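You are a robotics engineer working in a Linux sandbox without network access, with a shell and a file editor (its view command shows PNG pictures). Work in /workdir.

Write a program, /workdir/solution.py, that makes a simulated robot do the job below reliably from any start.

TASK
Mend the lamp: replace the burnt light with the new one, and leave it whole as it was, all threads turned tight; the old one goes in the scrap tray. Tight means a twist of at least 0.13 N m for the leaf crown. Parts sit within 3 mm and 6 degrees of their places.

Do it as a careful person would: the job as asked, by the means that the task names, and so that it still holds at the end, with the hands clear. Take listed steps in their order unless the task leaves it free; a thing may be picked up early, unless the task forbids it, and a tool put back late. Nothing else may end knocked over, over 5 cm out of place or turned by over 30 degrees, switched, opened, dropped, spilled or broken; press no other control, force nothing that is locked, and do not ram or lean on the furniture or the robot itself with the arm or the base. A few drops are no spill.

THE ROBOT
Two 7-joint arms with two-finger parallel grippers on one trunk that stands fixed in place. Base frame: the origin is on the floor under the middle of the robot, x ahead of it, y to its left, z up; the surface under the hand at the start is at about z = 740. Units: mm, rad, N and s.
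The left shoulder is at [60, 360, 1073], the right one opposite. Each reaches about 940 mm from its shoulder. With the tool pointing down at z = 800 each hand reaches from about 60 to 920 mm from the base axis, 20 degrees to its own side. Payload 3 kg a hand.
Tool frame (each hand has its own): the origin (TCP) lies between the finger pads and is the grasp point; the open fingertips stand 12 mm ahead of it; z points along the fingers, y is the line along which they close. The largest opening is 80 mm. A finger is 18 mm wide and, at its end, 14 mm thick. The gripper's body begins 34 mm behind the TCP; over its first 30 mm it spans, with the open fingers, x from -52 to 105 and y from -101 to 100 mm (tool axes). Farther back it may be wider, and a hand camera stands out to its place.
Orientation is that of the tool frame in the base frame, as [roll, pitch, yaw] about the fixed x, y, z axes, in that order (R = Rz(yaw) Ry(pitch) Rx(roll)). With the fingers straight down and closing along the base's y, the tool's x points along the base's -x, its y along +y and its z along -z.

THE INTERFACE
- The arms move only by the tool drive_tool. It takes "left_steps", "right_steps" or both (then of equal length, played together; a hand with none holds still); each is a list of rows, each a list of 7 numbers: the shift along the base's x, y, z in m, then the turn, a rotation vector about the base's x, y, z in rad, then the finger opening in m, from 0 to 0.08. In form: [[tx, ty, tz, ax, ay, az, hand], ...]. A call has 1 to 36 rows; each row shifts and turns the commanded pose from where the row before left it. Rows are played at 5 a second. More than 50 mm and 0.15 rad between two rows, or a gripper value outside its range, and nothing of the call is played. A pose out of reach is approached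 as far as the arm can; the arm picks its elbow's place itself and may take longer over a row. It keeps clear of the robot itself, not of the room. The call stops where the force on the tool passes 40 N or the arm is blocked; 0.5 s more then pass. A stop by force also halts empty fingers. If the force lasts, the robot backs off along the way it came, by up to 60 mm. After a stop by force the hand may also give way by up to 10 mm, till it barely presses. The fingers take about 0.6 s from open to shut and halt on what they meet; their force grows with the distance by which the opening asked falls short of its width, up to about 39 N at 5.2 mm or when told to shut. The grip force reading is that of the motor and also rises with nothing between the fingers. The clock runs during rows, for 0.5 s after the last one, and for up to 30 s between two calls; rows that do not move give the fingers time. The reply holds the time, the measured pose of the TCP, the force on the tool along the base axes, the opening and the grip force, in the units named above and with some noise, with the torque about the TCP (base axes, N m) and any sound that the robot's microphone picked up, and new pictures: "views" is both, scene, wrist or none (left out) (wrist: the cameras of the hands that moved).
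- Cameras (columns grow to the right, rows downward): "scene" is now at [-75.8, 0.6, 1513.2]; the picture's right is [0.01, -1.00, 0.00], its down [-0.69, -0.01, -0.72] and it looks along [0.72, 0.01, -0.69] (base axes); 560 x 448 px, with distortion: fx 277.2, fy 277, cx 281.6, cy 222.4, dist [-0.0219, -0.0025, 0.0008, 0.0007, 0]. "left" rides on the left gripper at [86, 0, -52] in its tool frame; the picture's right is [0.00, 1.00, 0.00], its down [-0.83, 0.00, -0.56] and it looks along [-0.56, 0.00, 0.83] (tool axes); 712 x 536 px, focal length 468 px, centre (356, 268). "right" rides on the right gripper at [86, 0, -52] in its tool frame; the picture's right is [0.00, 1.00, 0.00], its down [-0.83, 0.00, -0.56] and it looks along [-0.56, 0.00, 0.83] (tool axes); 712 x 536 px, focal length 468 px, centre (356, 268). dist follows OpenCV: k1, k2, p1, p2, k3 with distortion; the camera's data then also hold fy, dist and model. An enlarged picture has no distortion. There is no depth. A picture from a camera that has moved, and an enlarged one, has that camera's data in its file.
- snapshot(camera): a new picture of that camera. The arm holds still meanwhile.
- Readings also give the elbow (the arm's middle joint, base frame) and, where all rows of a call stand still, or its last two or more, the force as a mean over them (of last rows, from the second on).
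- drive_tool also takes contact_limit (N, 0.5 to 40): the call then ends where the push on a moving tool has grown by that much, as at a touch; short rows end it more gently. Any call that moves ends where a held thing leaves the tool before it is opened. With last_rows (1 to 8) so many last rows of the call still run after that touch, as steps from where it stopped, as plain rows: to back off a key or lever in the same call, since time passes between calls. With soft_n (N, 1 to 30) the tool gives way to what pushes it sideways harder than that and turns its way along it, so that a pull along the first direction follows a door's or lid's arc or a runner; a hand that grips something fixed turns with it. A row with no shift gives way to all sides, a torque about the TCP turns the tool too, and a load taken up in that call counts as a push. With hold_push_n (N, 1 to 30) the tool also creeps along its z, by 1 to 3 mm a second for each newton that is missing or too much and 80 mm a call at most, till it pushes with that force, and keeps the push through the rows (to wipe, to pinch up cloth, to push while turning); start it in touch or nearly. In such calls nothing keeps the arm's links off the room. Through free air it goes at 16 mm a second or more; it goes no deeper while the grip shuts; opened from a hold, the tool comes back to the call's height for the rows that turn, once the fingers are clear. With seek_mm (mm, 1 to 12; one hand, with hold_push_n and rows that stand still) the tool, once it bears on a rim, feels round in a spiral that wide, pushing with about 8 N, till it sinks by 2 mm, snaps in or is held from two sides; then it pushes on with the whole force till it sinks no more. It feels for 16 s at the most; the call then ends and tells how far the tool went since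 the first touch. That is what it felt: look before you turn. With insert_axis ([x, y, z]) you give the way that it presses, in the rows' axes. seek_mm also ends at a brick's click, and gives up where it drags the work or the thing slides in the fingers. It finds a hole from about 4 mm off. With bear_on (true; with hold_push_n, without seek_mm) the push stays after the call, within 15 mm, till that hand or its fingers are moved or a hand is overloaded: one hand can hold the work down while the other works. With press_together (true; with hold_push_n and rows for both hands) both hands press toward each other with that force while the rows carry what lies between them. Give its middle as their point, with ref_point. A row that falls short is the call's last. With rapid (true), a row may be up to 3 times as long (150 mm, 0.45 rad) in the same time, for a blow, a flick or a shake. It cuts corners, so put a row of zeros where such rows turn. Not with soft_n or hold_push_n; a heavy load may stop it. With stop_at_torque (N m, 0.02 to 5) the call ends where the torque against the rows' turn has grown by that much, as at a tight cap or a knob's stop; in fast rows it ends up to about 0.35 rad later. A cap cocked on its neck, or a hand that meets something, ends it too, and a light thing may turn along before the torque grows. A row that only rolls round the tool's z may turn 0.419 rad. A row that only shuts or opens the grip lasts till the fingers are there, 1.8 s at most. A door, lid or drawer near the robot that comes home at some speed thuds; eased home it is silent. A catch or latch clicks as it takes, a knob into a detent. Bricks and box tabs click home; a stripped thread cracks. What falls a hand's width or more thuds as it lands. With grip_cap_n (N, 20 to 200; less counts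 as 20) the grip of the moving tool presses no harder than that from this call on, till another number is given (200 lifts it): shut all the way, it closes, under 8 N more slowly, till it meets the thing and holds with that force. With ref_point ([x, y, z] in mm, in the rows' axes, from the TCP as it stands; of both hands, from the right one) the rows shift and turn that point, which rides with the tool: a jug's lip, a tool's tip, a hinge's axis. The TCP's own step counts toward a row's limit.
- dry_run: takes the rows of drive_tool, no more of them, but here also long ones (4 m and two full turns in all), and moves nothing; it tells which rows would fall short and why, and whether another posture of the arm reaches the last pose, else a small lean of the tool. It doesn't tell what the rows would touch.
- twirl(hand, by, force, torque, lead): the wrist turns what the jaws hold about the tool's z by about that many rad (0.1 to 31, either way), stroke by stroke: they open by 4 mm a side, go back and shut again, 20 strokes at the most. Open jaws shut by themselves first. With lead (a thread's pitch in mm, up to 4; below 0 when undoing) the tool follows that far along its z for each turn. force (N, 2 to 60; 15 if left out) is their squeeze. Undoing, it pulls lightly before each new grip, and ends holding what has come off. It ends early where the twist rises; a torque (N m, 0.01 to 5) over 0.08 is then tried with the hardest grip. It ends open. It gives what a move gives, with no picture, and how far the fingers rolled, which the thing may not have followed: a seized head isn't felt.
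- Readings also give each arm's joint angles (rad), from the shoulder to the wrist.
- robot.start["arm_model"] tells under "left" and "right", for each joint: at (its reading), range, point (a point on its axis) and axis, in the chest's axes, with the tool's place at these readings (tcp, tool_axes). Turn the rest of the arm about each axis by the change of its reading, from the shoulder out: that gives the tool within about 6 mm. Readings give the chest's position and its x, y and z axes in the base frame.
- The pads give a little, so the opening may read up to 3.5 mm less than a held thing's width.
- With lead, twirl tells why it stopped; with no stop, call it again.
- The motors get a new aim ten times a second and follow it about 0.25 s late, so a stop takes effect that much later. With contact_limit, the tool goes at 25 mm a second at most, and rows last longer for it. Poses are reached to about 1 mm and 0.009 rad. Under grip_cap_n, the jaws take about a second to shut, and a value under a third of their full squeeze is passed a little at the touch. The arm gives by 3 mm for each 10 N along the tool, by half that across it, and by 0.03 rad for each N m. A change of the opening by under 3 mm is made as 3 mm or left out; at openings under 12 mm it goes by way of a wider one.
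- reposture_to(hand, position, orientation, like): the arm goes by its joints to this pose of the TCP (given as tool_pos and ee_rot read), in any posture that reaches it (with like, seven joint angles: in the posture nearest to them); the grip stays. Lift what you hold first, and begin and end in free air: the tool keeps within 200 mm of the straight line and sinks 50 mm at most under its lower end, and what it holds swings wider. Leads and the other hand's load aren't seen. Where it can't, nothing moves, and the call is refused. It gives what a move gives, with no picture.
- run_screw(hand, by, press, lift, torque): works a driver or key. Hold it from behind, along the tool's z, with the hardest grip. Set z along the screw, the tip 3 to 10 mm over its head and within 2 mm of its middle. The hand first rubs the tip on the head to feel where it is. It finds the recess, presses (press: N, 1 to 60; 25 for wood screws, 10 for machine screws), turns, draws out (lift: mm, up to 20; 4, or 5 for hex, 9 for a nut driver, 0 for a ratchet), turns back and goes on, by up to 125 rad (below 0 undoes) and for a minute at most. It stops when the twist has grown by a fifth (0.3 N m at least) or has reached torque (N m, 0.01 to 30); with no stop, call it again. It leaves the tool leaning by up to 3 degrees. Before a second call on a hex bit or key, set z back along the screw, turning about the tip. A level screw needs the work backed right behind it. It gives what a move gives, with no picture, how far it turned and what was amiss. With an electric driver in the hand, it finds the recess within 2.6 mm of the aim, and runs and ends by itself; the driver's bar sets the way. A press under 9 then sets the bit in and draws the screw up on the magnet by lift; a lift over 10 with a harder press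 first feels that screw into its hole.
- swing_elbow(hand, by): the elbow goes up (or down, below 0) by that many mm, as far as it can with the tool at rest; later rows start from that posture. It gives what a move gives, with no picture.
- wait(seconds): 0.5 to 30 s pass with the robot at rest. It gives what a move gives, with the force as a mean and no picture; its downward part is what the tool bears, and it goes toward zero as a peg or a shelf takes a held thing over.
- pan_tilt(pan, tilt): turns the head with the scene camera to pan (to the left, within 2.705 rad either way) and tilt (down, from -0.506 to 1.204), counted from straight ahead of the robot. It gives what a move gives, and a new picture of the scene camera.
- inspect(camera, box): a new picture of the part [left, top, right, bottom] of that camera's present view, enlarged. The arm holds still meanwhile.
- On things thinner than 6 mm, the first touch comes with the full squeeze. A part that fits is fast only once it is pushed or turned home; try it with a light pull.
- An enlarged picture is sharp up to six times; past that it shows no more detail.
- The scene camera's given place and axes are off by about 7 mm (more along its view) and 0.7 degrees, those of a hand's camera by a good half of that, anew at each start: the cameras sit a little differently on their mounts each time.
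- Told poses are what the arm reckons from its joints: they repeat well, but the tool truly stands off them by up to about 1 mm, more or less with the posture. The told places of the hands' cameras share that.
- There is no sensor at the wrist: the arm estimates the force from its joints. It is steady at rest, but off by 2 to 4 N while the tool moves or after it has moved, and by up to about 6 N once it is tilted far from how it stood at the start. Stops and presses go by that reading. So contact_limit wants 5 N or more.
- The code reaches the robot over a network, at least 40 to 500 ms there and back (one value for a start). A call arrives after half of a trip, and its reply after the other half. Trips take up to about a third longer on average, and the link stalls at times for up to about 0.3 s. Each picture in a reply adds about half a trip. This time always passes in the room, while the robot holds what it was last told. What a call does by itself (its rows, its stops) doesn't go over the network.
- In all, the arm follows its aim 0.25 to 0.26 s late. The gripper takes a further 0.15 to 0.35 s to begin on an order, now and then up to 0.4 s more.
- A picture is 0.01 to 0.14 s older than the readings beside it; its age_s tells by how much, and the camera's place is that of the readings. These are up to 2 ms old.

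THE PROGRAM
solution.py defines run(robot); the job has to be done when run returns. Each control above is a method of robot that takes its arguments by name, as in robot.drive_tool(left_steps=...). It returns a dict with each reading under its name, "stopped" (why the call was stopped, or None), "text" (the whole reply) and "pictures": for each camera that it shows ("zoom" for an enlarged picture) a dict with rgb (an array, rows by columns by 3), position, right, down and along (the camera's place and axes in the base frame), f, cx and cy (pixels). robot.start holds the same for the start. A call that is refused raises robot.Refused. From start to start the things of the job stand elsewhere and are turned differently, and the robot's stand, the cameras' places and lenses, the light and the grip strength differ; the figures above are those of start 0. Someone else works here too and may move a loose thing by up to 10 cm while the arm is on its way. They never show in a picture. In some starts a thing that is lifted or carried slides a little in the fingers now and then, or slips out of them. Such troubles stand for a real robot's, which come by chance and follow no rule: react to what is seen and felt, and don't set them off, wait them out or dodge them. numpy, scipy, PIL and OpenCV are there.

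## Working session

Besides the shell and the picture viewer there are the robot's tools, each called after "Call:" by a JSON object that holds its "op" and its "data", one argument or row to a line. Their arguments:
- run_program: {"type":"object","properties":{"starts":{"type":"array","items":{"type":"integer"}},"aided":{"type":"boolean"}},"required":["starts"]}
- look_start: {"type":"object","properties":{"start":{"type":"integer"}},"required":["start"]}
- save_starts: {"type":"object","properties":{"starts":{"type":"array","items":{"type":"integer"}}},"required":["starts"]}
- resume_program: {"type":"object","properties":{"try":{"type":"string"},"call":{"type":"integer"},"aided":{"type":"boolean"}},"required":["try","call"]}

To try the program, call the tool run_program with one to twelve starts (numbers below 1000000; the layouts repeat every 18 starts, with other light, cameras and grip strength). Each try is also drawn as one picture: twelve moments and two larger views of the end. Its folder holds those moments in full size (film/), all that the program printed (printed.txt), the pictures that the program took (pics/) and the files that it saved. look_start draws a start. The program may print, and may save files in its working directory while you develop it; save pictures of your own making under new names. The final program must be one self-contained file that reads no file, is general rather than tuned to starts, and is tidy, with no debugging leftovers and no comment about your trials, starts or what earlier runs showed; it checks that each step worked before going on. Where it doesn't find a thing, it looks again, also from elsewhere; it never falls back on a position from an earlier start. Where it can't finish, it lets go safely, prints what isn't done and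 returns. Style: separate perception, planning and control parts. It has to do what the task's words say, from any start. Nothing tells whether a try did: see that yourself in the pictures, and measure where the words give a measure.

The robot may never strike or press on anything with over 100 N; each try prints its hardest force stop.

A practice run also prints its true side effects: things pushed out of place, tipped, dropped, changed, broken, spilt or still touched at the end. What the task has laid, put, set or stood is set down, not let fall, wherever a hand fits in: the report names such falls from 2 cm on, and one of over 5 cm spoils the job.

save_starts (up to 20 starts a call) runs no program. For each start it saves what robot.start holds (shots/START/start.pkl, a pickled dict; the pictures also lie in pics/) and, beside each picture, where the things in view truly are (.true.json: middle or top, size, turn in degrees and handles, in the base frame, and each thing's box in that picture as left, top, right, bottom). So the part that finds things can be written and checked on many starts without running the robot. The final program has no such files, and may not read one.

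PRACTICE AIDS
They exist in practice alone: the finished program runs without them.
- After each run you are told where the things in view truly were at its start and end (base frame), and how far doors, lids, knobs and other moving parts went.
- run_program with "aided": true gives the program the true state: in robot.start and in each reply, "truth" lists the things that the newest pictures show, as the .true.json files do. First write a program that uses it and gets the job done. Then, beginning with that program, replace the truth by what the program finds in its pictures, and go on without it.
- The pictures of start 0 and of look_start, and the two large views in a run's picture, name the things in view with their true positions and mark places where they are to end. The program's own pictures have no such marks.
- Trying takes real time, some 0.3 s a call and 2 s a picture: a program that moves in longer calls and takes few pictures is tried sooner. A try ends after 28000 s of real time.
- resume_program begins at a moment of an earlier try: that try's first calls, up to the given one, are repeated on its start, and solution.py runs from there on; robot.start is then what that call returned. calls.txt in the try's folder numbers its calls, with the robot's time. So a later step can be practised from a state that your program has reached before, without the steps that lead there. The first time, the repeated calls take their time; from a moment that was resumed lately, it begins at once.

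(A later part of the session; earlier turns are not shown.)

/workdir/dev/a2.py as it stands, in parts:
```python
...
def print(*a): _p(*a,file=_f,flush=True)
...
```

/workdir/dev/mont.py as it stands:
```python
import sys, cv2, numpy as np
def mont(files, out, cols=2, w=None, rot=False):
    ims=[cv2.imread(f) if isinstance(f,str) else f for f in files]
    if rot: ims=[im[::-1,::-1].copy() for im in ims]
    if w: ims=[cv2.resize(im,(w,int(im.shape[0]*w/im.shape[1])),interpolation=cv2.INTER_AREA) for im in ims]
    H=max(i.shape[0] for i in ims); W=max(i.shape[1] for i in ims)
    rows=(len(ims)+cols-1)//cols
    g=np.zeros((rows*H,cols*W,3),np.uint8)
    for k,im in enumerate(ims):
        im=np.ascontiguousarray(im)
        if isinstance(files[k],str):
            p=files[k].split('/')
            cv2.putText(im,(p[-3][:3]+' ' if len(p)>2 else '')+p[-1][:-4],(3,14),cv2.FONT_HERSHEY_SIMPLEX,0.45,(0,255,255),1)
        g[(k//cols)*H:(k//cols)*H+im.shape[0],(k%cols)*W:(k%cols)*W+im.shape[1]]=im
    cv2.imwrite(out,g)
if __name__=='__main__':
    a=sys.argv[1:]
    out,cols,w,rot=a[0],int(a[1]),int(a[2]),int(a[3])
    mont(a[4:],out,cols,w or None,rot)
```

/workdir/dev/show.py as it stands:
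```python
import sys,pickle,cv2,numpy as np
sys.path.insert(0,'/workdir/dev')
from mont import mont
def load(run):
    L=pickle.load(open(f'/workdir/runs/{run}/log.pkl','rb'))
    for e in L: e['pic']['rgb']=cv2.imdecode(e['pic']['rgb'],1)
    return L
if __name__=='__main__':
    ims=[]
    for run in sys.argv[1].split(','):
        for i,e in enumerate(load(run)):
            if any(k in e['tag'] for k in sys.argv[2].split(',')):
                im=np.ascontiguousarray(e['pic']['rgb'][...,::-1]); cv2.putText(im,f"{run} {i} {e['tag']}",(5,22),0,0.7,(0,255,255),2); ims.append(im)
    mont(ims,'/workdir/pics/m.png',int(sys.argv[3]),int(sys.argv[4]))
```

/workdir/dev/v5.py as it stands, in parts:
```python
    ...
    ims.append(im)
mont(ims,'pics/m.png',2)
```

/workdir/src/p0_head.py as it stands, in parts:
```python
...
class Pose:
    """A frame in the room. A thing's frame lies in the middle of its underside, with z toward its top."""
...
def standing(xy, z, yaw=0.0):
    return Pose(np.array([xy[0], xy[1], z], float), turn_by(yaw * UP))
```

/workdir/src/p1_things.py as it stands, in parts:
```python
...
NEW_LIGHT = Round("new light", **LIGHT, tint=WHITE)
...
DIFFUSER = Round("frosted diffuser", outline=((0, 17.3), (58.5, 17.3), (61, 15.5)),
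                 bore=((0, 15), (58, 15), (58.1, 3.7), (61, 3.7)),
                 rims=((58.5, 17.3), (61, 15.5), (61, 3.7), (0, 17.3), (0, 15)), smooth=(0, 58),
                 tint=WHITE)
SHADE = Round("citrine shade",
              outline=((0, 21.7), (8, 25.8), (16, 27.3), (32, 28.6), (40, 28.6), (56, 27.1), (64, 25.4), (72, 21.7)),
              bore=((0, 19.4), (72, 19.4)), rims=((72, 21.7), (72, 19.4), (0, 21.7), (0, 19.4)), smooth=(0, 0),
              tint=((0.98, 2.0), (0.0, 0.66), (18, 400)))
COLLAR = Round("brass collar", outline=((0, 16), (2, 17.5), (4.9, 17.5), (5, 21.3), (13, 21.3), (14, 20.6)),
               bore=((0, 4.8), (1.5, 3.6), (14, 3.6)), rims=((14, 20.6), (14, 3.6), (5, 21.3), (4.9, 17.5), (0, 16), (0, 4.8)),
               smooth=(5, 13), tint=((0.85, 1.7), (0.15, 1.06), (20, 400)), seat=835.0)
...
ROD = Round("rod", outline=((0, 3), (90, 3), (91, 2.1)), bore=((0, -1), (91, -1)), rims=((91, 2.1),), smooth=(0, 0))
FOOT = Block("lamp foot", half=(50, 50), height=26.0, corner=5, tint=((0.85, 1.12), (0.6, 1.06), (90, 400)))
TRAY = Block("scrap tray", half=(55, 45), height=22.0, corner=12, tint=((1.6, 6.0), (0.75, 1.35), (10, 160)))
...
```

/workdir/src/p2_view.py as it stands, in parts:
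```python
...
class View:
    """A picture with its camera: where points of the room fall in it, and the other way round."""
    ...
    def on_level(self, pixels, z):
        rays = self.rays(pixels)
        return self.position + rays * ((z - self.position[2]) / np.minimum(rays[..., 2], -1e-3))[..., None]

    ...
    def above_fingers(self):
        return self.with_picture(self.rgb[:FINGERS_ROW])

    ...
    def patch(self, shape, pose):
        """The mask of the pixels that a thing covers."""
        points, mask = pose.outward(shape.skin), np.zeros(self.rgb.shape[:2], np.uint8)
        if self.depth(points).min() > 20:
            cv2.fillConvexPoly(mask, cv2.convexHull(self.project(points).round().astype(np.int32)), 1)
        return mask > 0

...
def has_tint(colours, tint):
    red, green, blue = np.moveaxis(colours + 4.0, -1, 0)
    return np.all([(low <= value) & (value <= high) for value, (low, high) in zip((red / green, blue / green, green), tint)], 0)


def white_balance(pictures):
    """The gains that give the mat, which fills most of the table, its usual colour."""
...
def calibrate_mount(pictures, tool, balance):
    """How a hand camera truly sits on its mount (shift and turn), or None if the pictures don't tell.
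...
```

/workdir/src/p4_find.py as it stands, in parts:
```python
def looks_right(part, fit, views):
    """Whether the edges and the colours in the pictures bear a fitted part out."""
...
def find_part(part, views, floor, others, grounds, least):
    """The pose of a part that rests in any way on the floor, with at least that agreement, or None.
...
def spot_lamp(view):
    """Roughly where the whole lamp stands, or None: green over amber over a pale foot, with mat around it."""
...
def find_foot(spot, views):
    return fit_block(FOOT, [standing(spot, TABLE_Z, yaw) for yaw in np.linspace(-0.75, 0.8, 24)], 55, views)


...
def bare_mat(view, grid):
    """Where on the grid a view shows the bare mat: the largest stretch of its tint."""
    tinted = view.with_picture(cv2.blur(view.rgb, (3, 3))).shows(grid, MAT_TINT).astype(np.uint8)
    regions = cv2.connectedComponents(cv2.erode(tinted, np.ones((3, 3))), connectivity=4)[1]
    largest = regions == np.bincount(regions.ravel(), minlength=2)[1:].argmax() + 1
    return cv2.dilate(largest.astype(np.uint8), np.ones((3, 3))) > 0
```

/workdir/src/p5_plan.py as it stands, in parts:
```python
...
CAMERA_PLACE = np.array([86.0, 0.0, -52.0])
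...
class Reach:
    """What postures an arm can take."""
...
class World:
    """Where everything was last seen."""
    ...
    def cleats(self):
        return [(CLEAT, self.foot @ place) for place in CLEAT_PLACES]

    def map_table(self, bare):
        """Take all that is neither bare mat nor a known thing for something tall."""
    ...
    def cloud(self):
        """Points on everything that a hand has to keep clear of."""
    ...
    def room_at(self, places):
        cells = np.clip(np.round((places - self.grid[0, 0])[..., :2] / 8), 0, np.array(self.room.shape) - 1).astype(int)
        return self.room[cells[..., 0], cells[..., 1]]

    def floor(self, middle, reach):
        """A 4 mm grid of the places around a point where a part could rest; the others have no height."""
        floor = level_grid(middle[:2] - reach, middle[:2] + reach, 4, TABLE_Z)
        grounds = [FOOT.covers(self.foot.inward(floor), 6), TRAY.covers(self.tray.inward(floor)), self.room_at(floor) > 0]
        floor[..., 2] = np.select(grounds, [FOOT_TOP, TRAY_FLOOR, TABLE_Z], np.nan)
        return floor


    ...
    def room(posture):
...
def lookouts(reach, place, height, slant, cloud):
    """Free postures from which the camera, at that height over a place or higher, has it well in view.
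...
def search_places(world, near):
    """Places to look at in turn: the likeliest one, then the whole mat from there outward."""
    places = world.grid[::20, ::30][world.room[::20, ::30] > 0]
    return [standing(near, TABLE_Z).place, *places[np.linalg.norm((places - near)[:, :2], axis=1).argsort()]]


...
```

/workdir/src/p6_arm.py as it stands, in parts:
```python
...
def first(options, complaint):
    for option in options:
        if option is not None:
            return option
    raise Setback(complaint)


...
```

Call:
{"op": "run_program", "data": {
  "starts": [247,248,249,250,251,252,253,254,255,256,257,258]
}}

```text
start 247: the program ran to its end; ended at 777 s after 410 calls; force stops 0; side effects: none; picture: runs/036_start247/film.png
truly, at the start (base frame, mm): citrine shade middle [635.0, 160.0, 804.0], turned -90.0 degrees; brass collar middle [635.0, 160.0, 842.0], turned -90.0 degrees; new light middle [687.0, 60.0, 748.0], turned 112.0 degrees; leaf crown middle [635.0, 160.0, 871.0], turned -90.0 degrees; scrap tray top [508.0, 22.0, 744.0], turned 142.0 degrees; scrap tray middle [508.0, 22.0, 751.0], turned 142.0 degrees; marble lamp foot middle [635.0, 160.0, 800.0], turned -90.0 degrees
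truly, at the end (base frame, mm): citrine shade middle [635.0, 160.0, 804.0], turned -90.0 degrees; brass collar middle [635.0, 160.0, 842.0], turned -89.0 degrees; leaf crown middle [635.0, 160.0, 871.0], turned 15.0 degrees; burnt light middle [507.0, 22.0, 752.0], turned 47.0 degrees; scrap tray top [508.0, 22.0, 744.0], turned 142.0 degrees
done: the lamp is mended

start 248: the program ran to its end; ended at 825 s after 442 calls; force stops 0; side effects: none; picture: runs/036_start248/film.png
truly, at the start (base frame, mm): citrine shade middle [785.0, 60.0, 804.0], turned -90.0 degrees; brass collar middle [785.0, 60.0, 842.0], turned -90.0 degrees; new light middle [659.0, -77.0, 748.0], turned 96.0 degrees; leaf crown middle [785.0, 60.0, 871.0], turned -90.0 degrees; scrap tray top [775.0, -190.0, 744.0], turned -90.0 degrees; scrap tray middle [775.0, -190.0, 751.0], turned -90.0 degrees; marble lamp foot middle [785.0, 60.0, 800.0], turned -90.0 degrees
truly, at the end (base frame, mm): citrine shade middle [784.0, 60.0, 804.0], turned -90.0 degrees; brass collar middle [785.0, 60.0, 842.0], turned -92.0 degrees; leaf crown middle [785.0, 60.0, 871.0], turned 13.0 degrees; burnt light middle [775.0, -190.0, 752.0], turned -12.0 degrees; scrap tray top [776.0, -190.0, 744.0], turned -90.0 degrees
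setback: the brass collar slipped out of the hand
done: the lamp is mended

start 249: the program ran to its end; ended at 656 s after 405 calls; force stops 0; side effects: none; picture: runs/036_start249/film.png
truly, at the start (base frame, mm): citrine shade middle [785.0, 160.0, 804.0], turned -90.0 degrees; brass collar middle [785.0, 160.0, 842.0], turned -90.0 degrees; new light middle [656.0, 30.0, 748.0], turned 108.0 degrees; leaf crown middle [785.0, 160.0, 871.0], turned -90.0 degrees; scrap tray top [824.0, -50.0, 744.0], turned 124.0 degrees; marble lamp foot middle [785.0, 160.0, 800.0], turned -90.0 degrees; scrap tray middle [824.0, -50.0, 751.0], turned 124.0 degrees
truly, at the end (base frame, mm): citrine shade middle [784.0, 161.0, 804.0], turned -90.0 degrees; brass collar middle [785.0, 161.0, 842.0], turned -90.0 degrees; leaf crown middle [785.0, 160.0, 871.0], turned 22.0 degrees; burnt light middle [822.0, -43.0, 752.0], turned 18.0 degrees; scrap tray top [824.0, -50.0, 744.0], turned 124.0 degrees
done: the lamp is mended

start 250: the program ran to its end; ended at 694 s after 401 calls; force stops 0; side effects: none; picture: runs/036_start250/film.png
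truly, at the start (base frame, mm): citrine shade middle [785.0, 160.0, 804.0], turned -90.0 degrees; brass collar middle [785.0, 160.0, 842.0], turned -90.0 degrees; new light middle [664.0, 30.0, 748.0], turned -27.0 degrees; leaf crown middle [785.0, 160.0, 871.0], turned -90.0 degrees; scrap tray top [775.0, -90.0, 744.0], turned -90.0 degrees; scrap tray middle [775.0, -90.0, 751.0], turned -90.0 degrees; marble lamp foot middle [785.0, 160.0, 800.0], turned -90.0 degrees
truly, at the end (base frame, mm): citrine shade middle [784.0, 160.0, 804.0], turned -91.0 degrees; brass collar middle [785.0, 160.0, 842.0], turned -92.0 degrees; leaf crown middle [785.0, 160.0, 871.0], turned -5.0 degrees; burnt light middle [777.0, -92.0, 752.0], turned -17.0 degrees; scrap tray top [776.0, -91.0, 744.0], turned -90.0 degrees
setback: the leaf crown slipped out of the hand
done: the lamp is mended

start 251: the program ran to its end; ended at 641 s after 358 calls; force stops 0; side effects: none; picture: runs/036_start251/film.png
truly, at the start (base frame, mm): citrine shade middle [685.0, 110.0, 804.0], turned -90.0 degrees; brass collar middle [685.0, 110.0, 842.0], turned -90.0 degrees; new light middle [667.0, -126.0, 748.0], turned -78.0 degrees; leaf crown middle [685.0, 110.0, 871.0], turned -90.0 degrees; scrap tray top [750.0, -18.0, 744.0], turned -11.0 degrees; scrap tray middle [750.0, -18.0, 751.0], turned -11.0 degrees; marble lamp foot middle [685.0, 110.0, 800.0], turned -90.0 degrees
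truly, at the end (base frame, mm): citrine shade middle [685.0, 110.0, 804.0], turned -91.0 degrees; brass collar middle [685.0, 110.0, 842.0], turned -91.0 degrees; leaf crown middle [685.0, 110.0, 871.0], turned 14.0 degrees; burnt light middle [740.0, -16.0, 752.0], turned 58.0 degrees; scrap tray top [749.0, -18.0, 744.0], turned -11.0 degrees
done: the lamp is mended

start 252: the program ran to its end; ended at 691 s after 399 calls; force stops 0; side effects: none; picture: runs/036_start252/film.png
truly, at the start (base frame, mm): citrine shade middle [735.0, 210.0, 804.0], turned -90.0 degrees; brass collar middle [735.0, 210.0, 842.0], turned -90.0 degrees; new light middle [622.0, 158.0, 748.0], turned 0.0 degrees; leaf crown middle [735.0, 210.0, 871.0], turned -90.0 degrees; scrap tray top [725.0, -40.0, 744.0], turned -90.0 degrees; scrap tray middle [725.0, -40.0, 751.0], turned -90.0 degrees
truly, at the end (base frame, mm): citrine shade middle [735.0, 209.0, 804.0], turned -90.0 degrees; brass collar middle [735.0, 209.0, 842.0], turned -85.0 degrees; leaf crown middle [735.0, 210.0, 871.0], turned 20.0 degrees; burnt light middle [726.0, -39.0, 752.0], turned -28.0 degrees; scrap tray top [725.0, -40.0, 744.0], turned -90.0 degrees
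setback: the brass collar slipped out of the hand
done: the lamp is mended

start 253: the program ran to its end; ended at 664 s after 364 calls; force stops 0; side effects: none; picture: runs/036_start253/film.png
truly, at the start (base frame, mm): citrine shade middle [635.0, 10.0, 804.0], turned -90.0 degrees; brass collar middle [635.0, 10.0, 842.0], turned -90.0 degrees; new light middle [669.0, -133.0, 748.0], turned 95.0 degrees; leaf crown middle [635.0, 10.0, 871.0], turned -90.0 degrees; scrap tray top [625.0, -240.0, 744.0], turned -90.0 degrees; scrap tray middle [625.0, -240.0, 751.0], turned -90.0 degrees; marble lamp foot middle [635.0, 10.0, 800.0], turned -90.0 degrees
truly, at the end (base frame, mm): citrine shade middle [636.0, 10.0, 804.0], turned -89.0 degrees; brass collar middle [636.0, 10.0, 842.0], turned -89.0 degrees; leaf crown middle [635.0, 10.0, 871.0], turned 21.0 degrees; burnt light middle [625.0, -251.0, 752.0], turned -79.0 degrees; scrap tray top [625.0, -240.0, 744.0], turned -90.0 degrees
done: the lamp is mended

start 254: the program ran to its end; ended at 769 s after 414 calls; force stops 0; side effects: none; picture: runs/036_start254/film.png
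truly, at the start (base frame, mm): citrine shade middle [685.0, 110.0, 804.0], turned -90.0 degrees; brass collar middle [685.0, 110.0, 842.0], turned -90.0 degrees; new light middle [752.0, -86.0, 748.0], turned 58.0 degrees; leaf crown middle [685.0, 110.0, 871.0], turned -90.0 degrees; scrap tray top [644.0, -128.0, 744.0], turned 126.0 degrees; scrap tray middle [644.0, -128.0, 751.0], turned 126.0 degrees; marble lamp foot middle [685.0, 110.0, 800.0], turned -90.0 degrees
truly, at the end (base frame, mm): citrine shade middle [685.0, 110.0, 804.0], turned -91.0 degrees; brass collar middle [686.0, 110.0, 842.0], turned -91.0 degrees; leaf crown middle [685.0, 110.0, 871.0], turned 16.0 degrees; burnt light middle [645.0, -128.0, 752.0], turned 53.0 degrees; scrap tray top [644.0, -128.0, 744.0], turned 126.0 degrees
setback: the frosted diffuser isn't where it was
setback: the frosted diffuser slipped out of the hand
done: the lamp is mended

start 255: the program ran to its end; ended at 739 s after 442 calls; force stops 0; side effects: none; picture: runs/036_start255/film.png
truly, at the start (base frame, mm): citrine shade middle [785.0, 10.0, 804.0], turned -90.0 degrees; brass collar middle [785.0, 10.0, 842.0], turned -90.0 degrees; new light middle [649.0, -52.0, 748.0], turned 151.0 degrees; leaf crown middle [785.0, 10.0, 871.0], turned -90.0 degrees; scrap tray top [761.0, -230.0, 744.0], turned -56.0 degrees; scrap tray middle [761.0, -230.0, 751.0], turned -56.0 degrees
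truly, at the end (base frame, mm): citrine shade middle [785.0, 11.0, 804.0], turned -89.0 degrees; brass collar middle [785.0, 10.0, 842.0], turned -96.0 degrees; leaf crown middle [785.0, 10.0, 871.0], turned 17.0 degrees; burnt light middle [760.0, -230.0, 752.0], turned -17.0 degrees; scrap tray top [761.0, -230.0, 744.0], turned -56.0 degrees
setback: the brass collar slipped out of the hand
done: the lamp is mended

start 256: the program ran to its end; ended at 691 s after 383 calls; force stops 0; side effects: none; picture: runs/036_start256/film.png
truly, at the start (base frame, mm): citrine shade middle [785.0, 160.0, 804.0], turned -90.0 degrees; brass collar middle [785.0, 160.0, 842.0], turned -90.0 degrees; new light middle [645.0, 48.0, 748.0], turned 108.0 degrees; leaf crown middle [785.0, 160.0, 871.0], turned -90.0 degrees; scrap tray top [775.0, -90.0, 744.0], turned -90.0 degrees; scrap tray middle [775.0, -90.0, 751.0], turned -90.0 degrees
truly, at the end (base frame, mm): citrine shade middle [785.0, 160.0, 804.0], turned -90.0 degrees; brass collar middle [785.0, 159.0, 842.0], turned -91.0 degrees; leaf crown middle [785.0, 160.0, 871.0], turned 19.0 degrees; burnt light middle [774.0, -91.0, 752.0], turned -16.0 degrees; scrap tray top [776.0, -91.0, 744.0], turned -90.0 degrees
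setback: the new light isn't where it was
done: the lamp is mended

start 257: the program ran to its end; ended at 722 s after 415 calls; force stops 0; side effects: none; picture: runs/036_start257/film.png
truly, at the start (base frame, mm): citrine shade middle [735.0, 110.0, 804.0], turned -90.0 degrees; brass collar middle [735.0, 110.0, 842.0], turned -90.0 degrees; new light middle [754.0, -18.0, 748.0], turned 24.0 degrees; leaf crown middle [735.0, 110.0, 871.0], turned -90.0 degrees; scrap tray top [725.0, -140.0, 744.0], turned -90.0 degrees; scrap tray middle [725.0, -140.0, 751.0], turned -90.0 degrees; marble lamp foot middle [735.0, 110.0, 800.0], turned -90.0 degrees
truly, at the end (base frame, mm): citrine shade middle [735.0, 110.0, 804.0], turned -90.0 degrees; brass collar middle [735.0, 110.0, 842.0], turned -90.0 degrees; leaf crown middle [735.0, 110.0, 871.0], turned 20.0 degrees; burnt light middle [725.0, -141.0, 752.0], turned -8.0 degrees; scrap tray top [725.0, -140.0, 744.0], turned -90.0 degrees
setback: the citrine shade took something along
setback: the frosted diffuser isn't where it was
done: the lamp is mended

start 258: the program ran to its end; ended at 707 s after 389 calls; force stops 0; side effects: none; picture: runs/036_start258/film.png
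truly, at the start (base frame, mm): citrine shade middle [635.0, 160.0, 804.0], turned -90.0 degrees; brass collar middle [635.0, 160.0, 842.0], turned -90.0 degrees; new light middle [523.0, 114.0, 748.0], turned 66.0 degrees; leaf crown middle [635.0, 160.0, 871.0], turned -90.0 degrees; scrap tray top [519.0, -16.0, 744.0], turned -107.0 degrees; scrap tray middle [519.0, -16.0, 751.0], turned -107.0 degrees
truly, at the end (base frame, mm): citrine shade middle [636.0, 159.0, 804.0], turned -83.0 degrees; brass collar middle [636.0, 160.0, 842.0], turned -89.0 degrees; leaf crown middle [635.0, 160.0, 871.0], turned 17.0 degrees; burnt light middle [520.0, -17.0, 752.0], turned 11.0 degrees; scrap tray top [519.0, -16.0, 744.0], turned -107.0 degrees
setback: the citrine shade slipped out of the hand
setback: stopped in row 1 (left hand): the held thing left the tool; the commanded pose is now the measured one
done: the lamp is mended
```

```bash
cd /workdir; ls runs/036_start258 runs/036_start258/film; tail -22 runs/036_start258/calls.txt | cut -c1-220; for s in 248 250 252 254 255 258; do echo == $s; grep -n -B1 -A1 "left the tool" runs/036_start$s/calls.txt | cut -c1-230; done
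```

```text
runs/036_start258:
calls.txt
film
film.png
pics
printed.txt
solution.py

runs/036_start258/film:
00_0s.png
01_25s.png
02_71s.png
03_94s.png
04_121s.png
05_153s.png
06_218s.png
07_273s.png
08_346s.png
09_430s.png
10_600s.png
11_707s.png
368 640.1 s drive_tool
369 641.0 s drive_tool
370 643.5 s drive_tool
371 652.1 s twirl
372 653.0 s drive_tool
373 653.9 s drive_tool
374 656.4 s drive_tool
375 672.1 s twirl
376 673.0 s drive_tool
377 673.9 s drive_tool
378 675.2 s drive_tool
379 687.2 s twirl
380 688.1 s drive_tool
381 690.9 s drive_tool
382 691.1 s dry_run
383 698.4 s drive_tool
384 698.7 s snapshot
385 699.2 s dry_run
386 701.6 s drive_tool
387 701.8 s snapshot
388 702.7 s dry_run
389 707.0 s drive_tool
== 248
== 250
== 252
== 254
== 255
== 258
```

View /workdir/runs/036_start258/film.png

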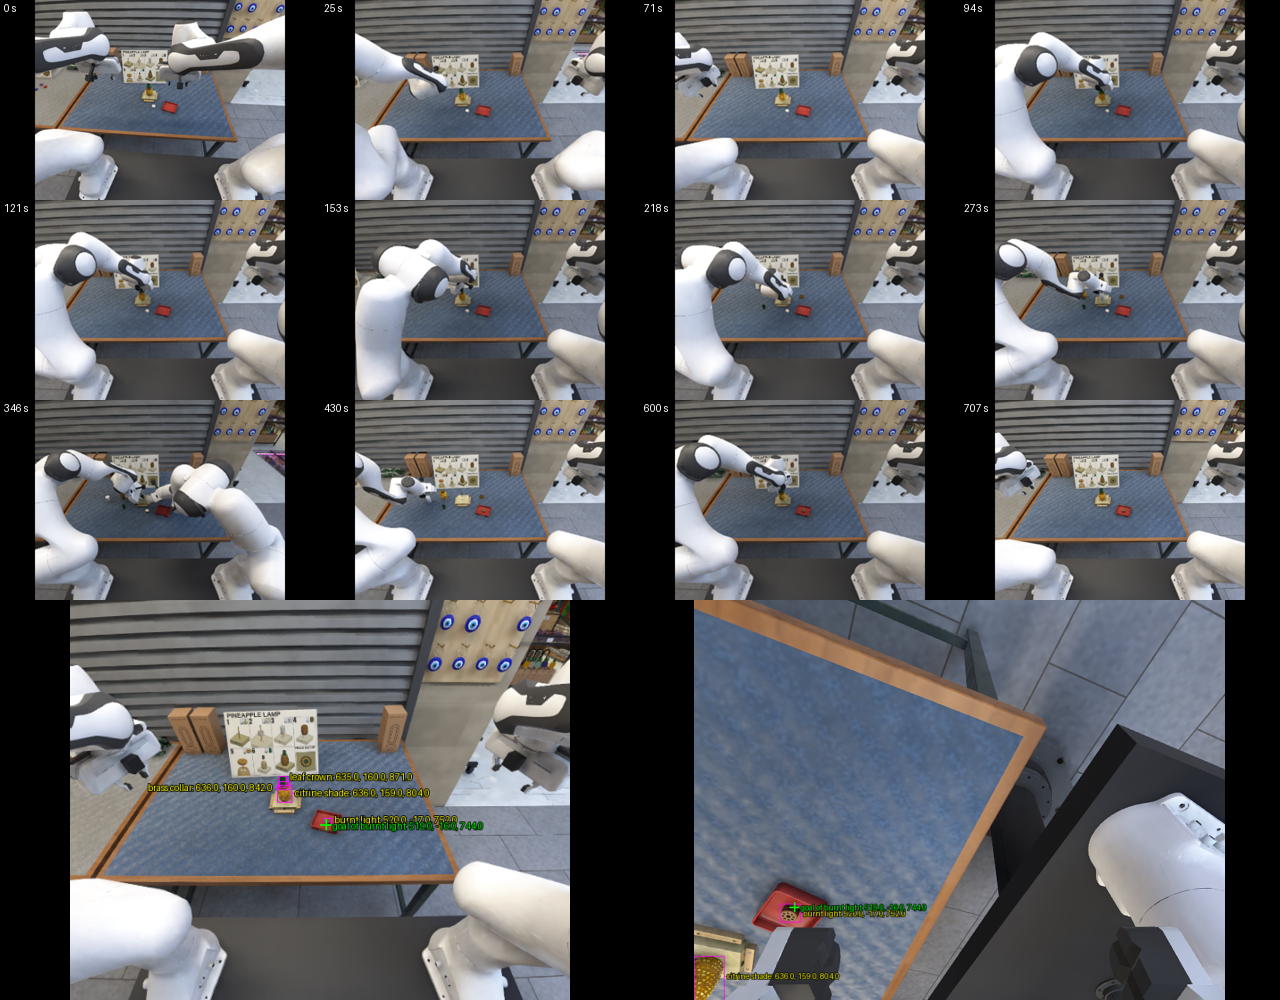

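Call:
{"op": "run_program", "data": {
  "starts": [259,260,261,262,263,264]
}}

```text
start 259: the program ran to its end; ended at 1334 s after 1304 calls; force stops 0; side effects: none; picture: runs/037_start259/film.png
truly, at the start (base frame, mm): citrine shade middle [685.0, 10.0, 804.0], turned -90.0 degrees; brass collar middle [685.0, 10.0, 842.0], turned -90.0 degrees; new light middle [596.0, 124.0, 748.0], turned -78.0 degrees; leaf crown middle [685.0, 10.0, 871.0], turned -90.0 degrees; scrap tray top [675.0, -240.0, 744.0], turned -90.0 degrees; marble lamp foot middle [685.0, 10.0, 800.0], turned -90.0 degrees; scrap tray middle [675.0, -240.0, 751.0], turned -90.0 degrees; pineapple lamp leaflet middle [942.0, 84.0, 873.0], turned -80.0 degrees
truly, at the end (base frame, mm): brass collar middle [466.0, -2.0, 747.0], turned -98.0 degrees
setback: the brass collar isn't where it was
setback: the brass collar isn't to be seen
setback: the right arm fell short
setback: the right arm fell short
setback: the right arm fell short
setback: the right arm fell short
setback: the right arm fell short
setback: the right arm fell short
setback: the right arm fell short
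setback: the right arm fell short
not done: put on the brass collar; screw the leaf crown tight; see that the burnt light is still in the tray

start 260: the program ran to its end; ended at 749 s after 401 calls; force stops 1, the hardest at 40 N; side effects: none; picture: runs/037_start260/film.png
truly, at the start (base frame, mm): citrine shade middle [635.0, 160.0, 804.0], turned -90.0 degrees; brass collar middle [635.0, 160.0, 842.0], turned -90.0 degrees; new light middle [675.0, 40.0, 748.0], turned -130.0 degrees; leaf crown middle [635.0, 160.0, 871.0], turned -90.0 degrees; scrap tray top [598.0, -68.0, 744.0], turned 178.0 degrees; marble lamp foot middle [635.0, 160.0, 800.0], turned -90.0 degrees; scrap tray middle [598.0, -68.0, 751.0], turned 178.0 degrees
truly, at the end (base frame, mm): citrine shade middle [635.0, 160.0, 804.0], turned -95.0 degrees; brass collar middle [635.0, 160.0, 842.0], turned -91.0 degrees; leaf crown middle [635.0, 160.0, 871.0], turned 14.0 degrees; burnt light middle [598.0, -69.0, 752.0], turned -25.0 degrees; scrap tray top [598.0, -68.0, 744.0], turned 178.0 degrees
setback: the burnt light didn't come out
done: the lamp is mended

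start 261: the program ran to its end; ended at 646 s after 371 calls; force stops 0; side effects: none; picture: runs/037_start261/film.png
truly, at the start (base frame, mm): citrine shade middle [735.0, 110.0, 804.0], turned -90.0 degrees; brass collar middle [735.0, 110.0, 842.0], turned -90.0 degrees; new light middle [821.0, 6.0, 748.0], turned -62.0 degrees; leaf crown middle [735.0, 110.0, 871.0], turned -90.0 degrees; scrap tray top [704.0, -53.0, 744.0], turned -88.0 degrees; scrap tray middle [704.0, -53.0, 751.0], turned -88.0 degrees; marble lamp foot middle [735.0, 110.0, 800.0], turned -90.0 degrees
truly, at the end (base frame, mm): citrine shade middle [735.0, 109.0, 804.0], turned -92.0 degrees; brass collar middle [735.0, 109.0, 842.0], turned -92.0 degrees; leaf crown middle [735.0, 110.0, 871.0], turned 17.0 degrees; burnt light middle [694.0, -65.0, 752.0], turned -4.0 degrees; scrap tray top [704.0, -53.0, 744.0], turned -88.0 degrees
done: the lamp is mended

start 262: the program ran to its end; ended at 700 s after 404 calls; force stops 0; side effects: none; picture: runs/037_start262/film.png
truly, at the start (base frame, mm): citrine shade middle [785.0, 160.0, 804.0], turned -90.0 degrees; brass collar middle [785.0, 160.0, 842.0], turned -90.0 degrees; new light middle [835.0, 42.0, 748.0], turned -44.0 degrees; leaf crown middle [785.0, 160.0, 871.0], turned -90.0 degrees; scrap tray top [676.0, -25.0, 744.0], turned -130.0 degrees; scrap tray middle [676.0, -25.0, 751.0], turned -130.0 degrees; marble lamp foot middle [785.0, 160.0, 800.0], turned -90.0 degrees
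truly, at the end (base frame, mm): citrine shade middle [786.0, 159.0, 804.0], turned -91.0 degrees; brass collar middle [785.0, 159.0, 842.0], turned -92.0 degrees; leaf crown middle [785.0, 160.0, 871.0], turned 20.0 degrees; burnt light middle [677.0, -25.0, 752.0], turned -17.0 degrees; scrap tray top [676.0, -25.0, 744.0], turned -130.0 degrees
done: the lamp is mended

start 263: the program ran to its end; ended at 718 s after 438 calls; force stops 0; side effects: none; picture: runs/037_start263/film.png
truly, at the start (base frame, mm): citrine shade middle [785.0, 10.0, 804.0], turned -90.0 degrees; brass collar middle [785.0, 10.0, 842.0], turned -90.0 degrees; new light middle [654.0, -220.0, 748.0], turned -146.0 degrees; leaf crown middle [785.0, 10.0, 871.0], turned -90.0 degrees; scrap tray top [807.0, -127.0, 744.0], turned -109.0 degrees; scrap tray middle [807.0, -127.0, 751.0], turned -109.0 degrees; marble lamp foot middle [785.0, 10.0, 800.0], turned -90.0 degrees
truly, at the end (base frame, mm): citrine shade middle [785.0, 9.0, 804.0], turned -89.0 degrees; brass collar middle [785.0, 9.0, 842.0], turned -90.0 degrees; leaf crown middle [785.0, 10.0, 871.0], turned 18.0 degrees; burnt light middle [808.0, -125.0, 752.0], turned -38.0 degrees; scrap tray top [807.0, -127.0, 744.0], turned -109.0 degrees
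done: the lamp is mended

start 264: the program ran to its end; ended at 640 s after 356 calls; force stops 0; side effects: none; picture: runs/037_start264/film.png
truly, at the start (base frame, mm): citrine shade middle [735.0, 60.0, 804.0], turned -90.0 degrees; brass collar middle [735.0, 60.0, 842.0], turned -90.0 degrees; new light middle [714.0, -68.0, 748.0], turned -120.0 degrees; leaf crown middle [735.0, 60.0, 871.0], turned -90.0 degrees; scrap tray top [669.0, -157.0, 744.0], turned -1.0 degrees; scrap tray middle [669.0, -157.0, 751.0], turned -1.0 degrees
truly, at the end (base frame, mm): citrine shade middle [735.0, 60.0, 804.0], turned -92.0 degrees; brass collar middle [735.0, 60.0, 842.0], turned -91.0 degrees; leaf crown middle [735.0, 60.0, 871.0], turned 18.0 degrees; burnt light middle [669.0, -157.0, 752.0], turned -27.0 degrees; scrap tray top [670.0, -157.0, 744.0], turned -1.0 degrees
done: the lamp is mended
```

View /workdir/runs/037_start259/film.png

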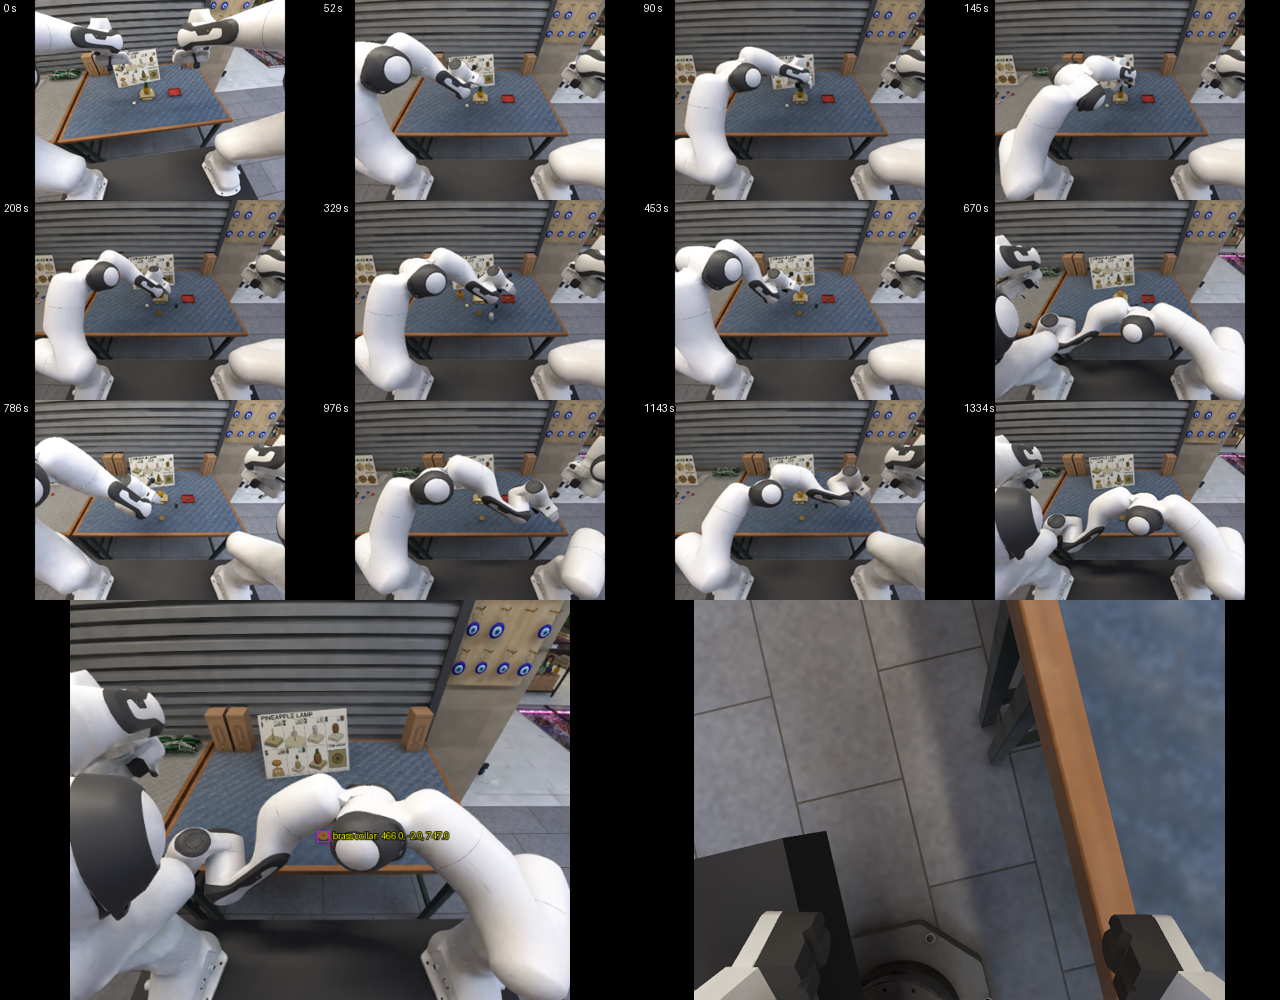

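```bash
cd /workdir; ls runs/037_start259/pics | grep png | tr '\n' ' '; echo; awk '{print $4}' runs/037_start259/calls.txt | sort | uniq -c; grep -n reposture runs/037_start259/calls.txt | tr '\n' ';'
```

```text
000_left.png 000_right.png 000_scene.png 006_scene.png 009_left.png 013_left.png 016_left.png 020_left.png 023_left.png 027_left.png 031_left.png 035_left.png 039_left.png 042_left.png 046_left.png 050_left.png 053_left.png 058_left.png 112_left.png 117_left.png 126_left.png 130_left.png 135_left.png 138_left.png 142_left.png 151_left.png 155_left.png 160_left.png 163_left.png 167_left.png 175_left.png 180_left.png 185_left.png 189_left.png 192_left.png 201_left.png 205_left.png 230_left.png 233_left.png 241_left.png 244_left.png 248_left.png 252_left.png 257_left.png 275_left.png 279_left.png 285_left.png 290_left.png 300_left.png 304_left.png 308_left.png 314_left.png 323_left.png 328_left.png 333_left.png 336_left.png 340_left.png 343_left.png 346_left.png 358_right.png 361_right.png 364_right.png 367_right.png 370_right.png 373_right.png 377_right.png 380_right.png 385_left.png 390_right.png 394_right.png 397_right.png 421_left.png 424_left.png 428_left.png 431_left.png 434_left.png 437_left.png 440_left.png 443_left.png 447_left.png 451_left.png 462_right.png 465_right.png 469_right.png 475_left.png 480_right.png 484_right.png 487_right.png 520_left.png 523_left.png 528_right.png 531_right.png 536_left.png 541_right.png 547_left.png 550_left.png 553_left.png 556_left.png 559_left.png 564_right.png 567_right.png 571_right.png 582_left.png 587_right.png 591_right.png 594_right.png 604_left.png 607_left.png 610_left.png 613_left.png 616_left.png 619_left.png 623_left.png 626_left.png 631_right.png 634_right.png 637_right.png 684_left.png 689_right.png 692_right.png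 695_right.png 753_left.png 756_left.png 759_left.png 762_left.png 765_left.png 770_right.png 773_right.png 776_right.png 788_left.png 793_right.png 798_left.png 801_left.png 804_left.png 807_left.png 810_left.png 814_left.png 817_left.png 820_left.png 825_right.png 828_right.png 831_right.png 837_left.png 843_right.png 846_right.png 849_right.png 
    370 drive_tool
    783 dry_run
      1 pan_tilt
      5 reposture_to
    142 snapshot
309:309 502.2 s reposture_to;408:408 650.0 s reposture_to;464:464 739.4 s reposture_to;522:522 843.9 s reposture_to;722:722 1087.0 s reposture_to;
```

```bash
cd /workdir; cp -r runs/037_start259/pics backup/pics259; cat runs/037_start259/pics/333_left.json | head -c 600; echo; cat > dev/t_259.py <<'E'
from lib import *
import json
def pic(n):
    j=json.load(open(f'backup/pics259/{n}.json')); j['rgb']=cv2.imread(f'backup/pics259/{n}.png')[...,::-1].copy(); return j
if __name__=='__main__':
    ims=[]
    for n in ['006_scene','323_left','328_left','333_left','336_left','340_left','343_left','346_left']:
        im=cv2.resize(cv2.imread(f'backup/pics259/{n}.png'),(356,268)); cv2.putText(im,n,(3,13),0,0.5,(0,255,255),1); ims.append(im)
    cv2.imwrite('pics/m.png',np.vstack([np.hstack(ims[:4]),np.hstack(ims[4:])]))
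E
python dev/t_259.py; ls -la pics/m.png
```

```text
{"position": [516.3, 55.3, 1061.2], "right": [-0.5567, -0.8307, -0.0051], "down": [-0.8305, 0.5567, -0.0175], "along": [0.0173, -0.0055, -0.9999], "f": 467.7, "cx": 356.0, "cy": 268.0, "age_s": 0.103}
-rw-r--r-- 1 agent agent 1023126 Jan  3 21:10 pics/m.png
```

View /workdir/pics/m.png

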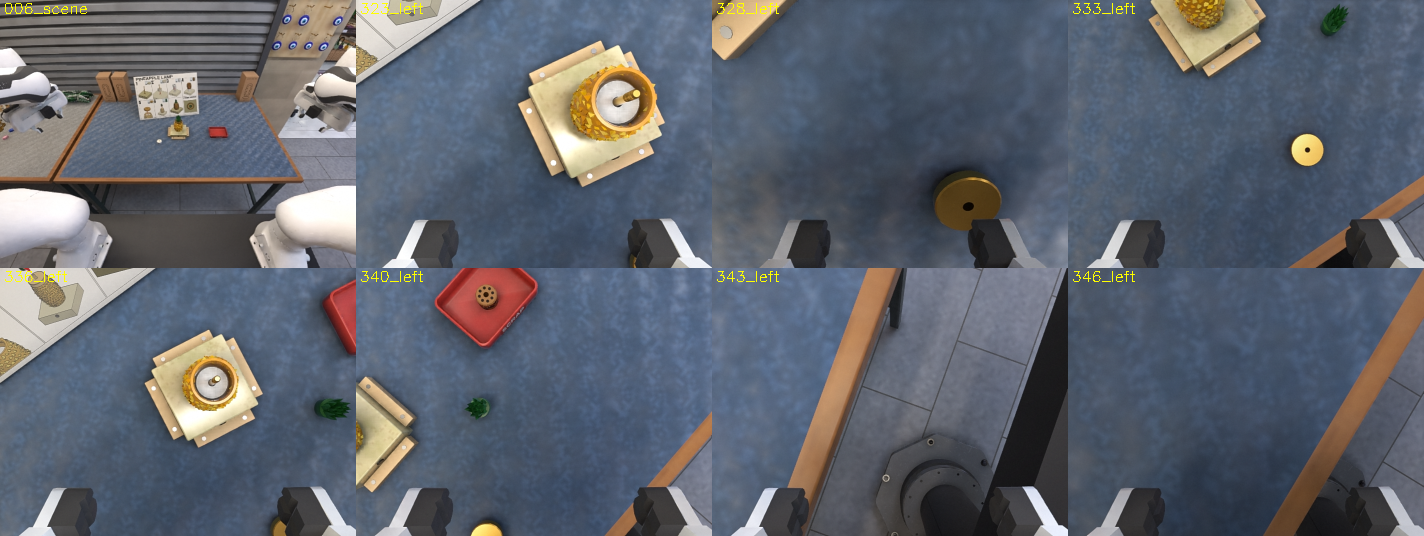

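```bash
cd /workdir; cat > dev/t_259b.py <<'E'
from t_259 import *
import lib
P=[pic(n+'_left') for n in('000','009','013','016','020','023')]
bal=white_balance(P); last=View(P[-1]).told
R=last.turn@np.array([[0,1,0],[-0.83,0,-0.56],[-0.56,0,0.83]])/np.hypot(.83,.56); R[:,1]=last.turn[:,0]
tool=Pose(last.place-R@CAMERA_PLACE,R); mount=calibrate_mount(P,tool,bal); print(bal,mount)
V=lambda n:View(pic(n),mount,bal)
sc=pic('006_scene'); sc=View(sc,balance=white_balance([sc])); spot=spot_lamp(sc); vs=[View(p,mount,bal) for p in P]
W=World(); W.foot=find_foot(spot,vs[-2:]); views=[sc,*(v.above_fingers() for v in vs)]; W.tray=first(map(find_tray,views[::-1]),'')
B=[bare_mat(v,W.grid) for v in views]; W.map_table(np.any(B,0))
if __name__=='__main__':
    print(W.room_at(np.array([466,-2,740.])),np.array(search_places(W,np.array([500,30,747.])))[:,:2].tolist())
    v=V('333_left'); p=standing((466,-2),740); c=v.rgb[v.patch(COLLAR,p)]; print(np.percentile(c,[10,50,90],axis=0),np.percentile(c*bal,[10,50,90],axis=0),has_tint(c*bal,COLLAR.tint).mean())
    print(find_part(COLLAR,[v],W.floor(np.array([500,30,740.]),260),[*W.cleats(),(ROD,W.rod)],[(FOOT,W.foot),(TRAY,W.tray)],0.37))
    im=np.hstack([np.vstack([b[::-1,::-1]*255 for b in x]) for x in np.array(B+[W.room>0]).reshape(4,2,*W.room.shape)]).astype(np.uint8)
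    cv2.imwrite('pics/m.png',im)
E
python dev/t_259b.py
```

```text
[1.   1.07 1.09] [-4.16 -4.    1.55 -0.01 -0.   -0.  ]
128.0 [[500.0, 30.0], [570.0, 20.0], [410.0, 20.0], [730.0, 20.0], [570.0, 260.0], [410.0, 260.0], [570.0, -220.0], [410.0, -220.0], [730.0, 260.0], [730.0, -220.0], [890.0, -220.0], [570.0, 500.0], [410.0, 500.0], [570.0, -460.0], [410.0, -460.0], [730.0, 500.0], [730.0, -460.0], [1050.0, -220.0], [890.0, 500.0], [890.0, -460.0], [1050.0, -460.0]]
[[164.  140.3  82. ]
 [246.  210.  114. ]
 [249.  234.  146. ]] [[164.   149.45  89.45]
 [246.   223.7  124.36]
 [249.   249.26 159.27]] 0.995593419506463
Pose(place=array([466.05,  -1.52, 741.  ]), turn=array([[1., 0., 0.],
       [0., 1., 0.],
       [0., 0., 1.]]))
```

```bash
cd /workdir; sed -n 320,350p runs/037_start259/calls.txt | tr '\n' ';'; cat > dev/t_259c.py <<'E'
from t_259b import *
for n in ['323','328','333','336','340','343','346']:
    v=V(n+'_left'); print(n,v.position,v.on_level(v.centre,740))
v=V('333_left')
W.parts={NEW_LIGHT:W.rod,DIFFUSER:W.rod,SHADE:W.rod}; v.known=W.parts
_f=fits_near
def fn(p,spot,views):
    r=_f(p,spot,views); print('spot',spot,[(round(f.support),round(float(f.agreement),2),round(np.degrees(f.pose.tilt)),bool(looks_right(p,f,views[:len(views)//2]))) for f in r]); return r
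lib.fits_near=fn
for mid in ([570,20,740.],[490,30,740.]):
    print(find_part(COLLAR,[v],W.floor(np.array(mid),260),[*W.parts.items(),*W.cleats(),(ROD,W.rod)],[(FOOT,W.foot),(TRAY,W.tray)],0.37))
for side in('left','right'):
    r=Reach(side)
    for pl in ([490,30],[466,-2],[410,20],[410,260],[410,500]):
        print(side,pl,[[np.round(p,2).tolist() for p in itertools.islice(lookouts(r,np.array([*pl,740.]),h,s,W.cloud()),1)] for h,s in((320,(0,0)),(190,(0.5,-.35)),(190,(0,.35)))])
E
python dev/t_259c.py
```

```text
320 517.2 s drive_tool;321 517.4 s snapshot;322 517.6 s dry_run;323 519.5 s drive_tool;324 519.7 s snapshot;325 519.9 s dry_run;326 522.2 s drive_tool;327 522.3 s snapshot;328 523.7 s dry_run;329 525.5 s drive_tool;330 525.7 s snapshot;331 530.7 s dry_run;332 532.8 s drive_tool;333 533.0 s snapshot;334 533.2 s dry_run;335 534.9 s drive_tool;336 535.1 s snapshot;337 535.5 s dry_run;338 542.1 s drive_tool;339 542.3 s dry_run;340 548.3 s drive_tool;341 548.5 s snapshot;342 548.9 s dry_run;343 554.6 s drive_tool;344 554.8 s dry_run;345 560.3 s drive_tool;346 560.5 s snapshot;347 571.3 s dry_run;348 573.4 s drive_tool;349 573.5 s snapshot;350 573.8 s dry_run;[1.   1.07 1.09] [-4.16 -4.    1.55 -0.01 -0.   -0.  ]
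323 [686.1   76.97 997.61] [690.55  73.77 740.  ]
328 [577.26 -22.11 875.94] [532.01  12.14 740.  ]
333 [ 521.96   56.52 1059.74] [528.25  53.02 740.  ]
336 [ 679.07   51.07 1059.02] [684.72  47.75 740.  ]
340 [ 533.38 -171.67 1059.73] [ 537.67 -176.52  740.  ]
343 [ 290.79 -262.26  929.14] [ 292.44 -265.94  740.  ]
346 [ 411.85 -203.26  929.62] [ 413.68 -206.89  740.  ]
spot [650.  36. 768.] [(-29, 0.06, 0, False), (-25, 0.1, 180, False), (-8, 0.15, 89, False)]
spot [646.  -4. 768.] [(-28, 0.03, 0, False), (-39, 0.05, 180, False), (-11, 0.07, 87, False)]
spot [466.  -4. 740.] [(148, 0.95, 0, True), (110, 0.61, 180, True), (48, 0.49, 75, True)]
spot [678.  48. 768.] [(-8, 0.12, 0, False), (-11, 0.12, 180, False), (-16, 0.09, 85, False)]
spot [706.  48. 768.] [(-14, -0.01, 0, False), (-19, -0.0, 180, False), (-3, 0.0, 89, False)]
spot [666. -24. 768.] [(-28, 0.03, 0, False), (-12, 0.07, 180, False), (0, 0.0, 90, False)]
spot [626.  20. 740.] [(-31, 0.05, 0, False), (-32, 0.08, 180, False), (-6, 0.17, 92, False)]
spot [654.  64. 768.] [(-31, 0.05, 0, False), (-28, 0.09, 180, False), (-17, 0.08, 90, False)]
Pose(place=array([466.04,  -1.52, 741.  ]), turn=array([[1., 0., 0.],
       [0., 1., 0.],
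       [0., 0., 1.]]))
spot [650.  34. 768.] [(-29, 0.06, 0, False), (-25, 0.1, 180, False), (-8, 0.15, 89, False)]
spot [646.  -6. 768.] [(-28, 0.03, 0, False), (-33, 0.05, 180, False), (-11, 0.06, 90, False)]
spot [466.  -2. 740.] [(148, 0.95, 0, True), (110, 0.61, 180, True), (49, 0.49, 75, True)]
spot [678.  46. 768.] [(-8, 0.12, 0, False), (-8, 0.14, 180, False), (-18, 0.09, 84, False)]
spot [706.  50. 768.] [(-14, -0.01, 0, False), (-19, -0.0, 180, False), (-4, -0.0, 91, False)]
spot [654.  62. 768.] [(-31, 0.05, 0, False), (-28, 0.09, 180, False), (-17, 0.07, 90, False)]
spot [666. -26. 768.] [(-8, 0.09, 0, False), (-20, -0.03, 180, False), (0, 0.0, 90, False)]
spot [626.  18. 740.] [(-31, 0.05, 0, False), (-33, 0.07, 180, False), (-7, 0.16, 92, False)]
Pose(place=array([466.05,  -1.53, 741.  ]), turn=array([[1., 0., 0.],
       [0., 1., 0.],
       [0., 0., 1.]]))
left [490, 30] [[], [], []]
left [466, -2] [[], [], []]
left [410, 20] [[], [], []]
left [410, 260] [[], [], []]
left [410, 500] [[], [], []]
right [490, 30] [[], [[476.89, -82.57, 877.71, 0.59, 0.62]], [[376.69, 27.91, 877.71, 0.89, 0.62]]]
right [466, -2] [[], [], []]
right [410, 20] [[], [], []]
right [410, 260] [[[358.98, 169.63, 967.71, 1.06, 0.62]], [[426.37, 161.66, 837.71, 0.96, 0.62]], [[317.35, 223.21, 837.71, 1.16, 0.62]]]
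right [410, 500] [[[370.88, 403.88, 967.71, 1.18, 0.62]], [[430.96, 377.36, 830.08, 1.1, 0.92]], [[321.87, 452.01, 837.71, 1.26, 0.62]]]
```

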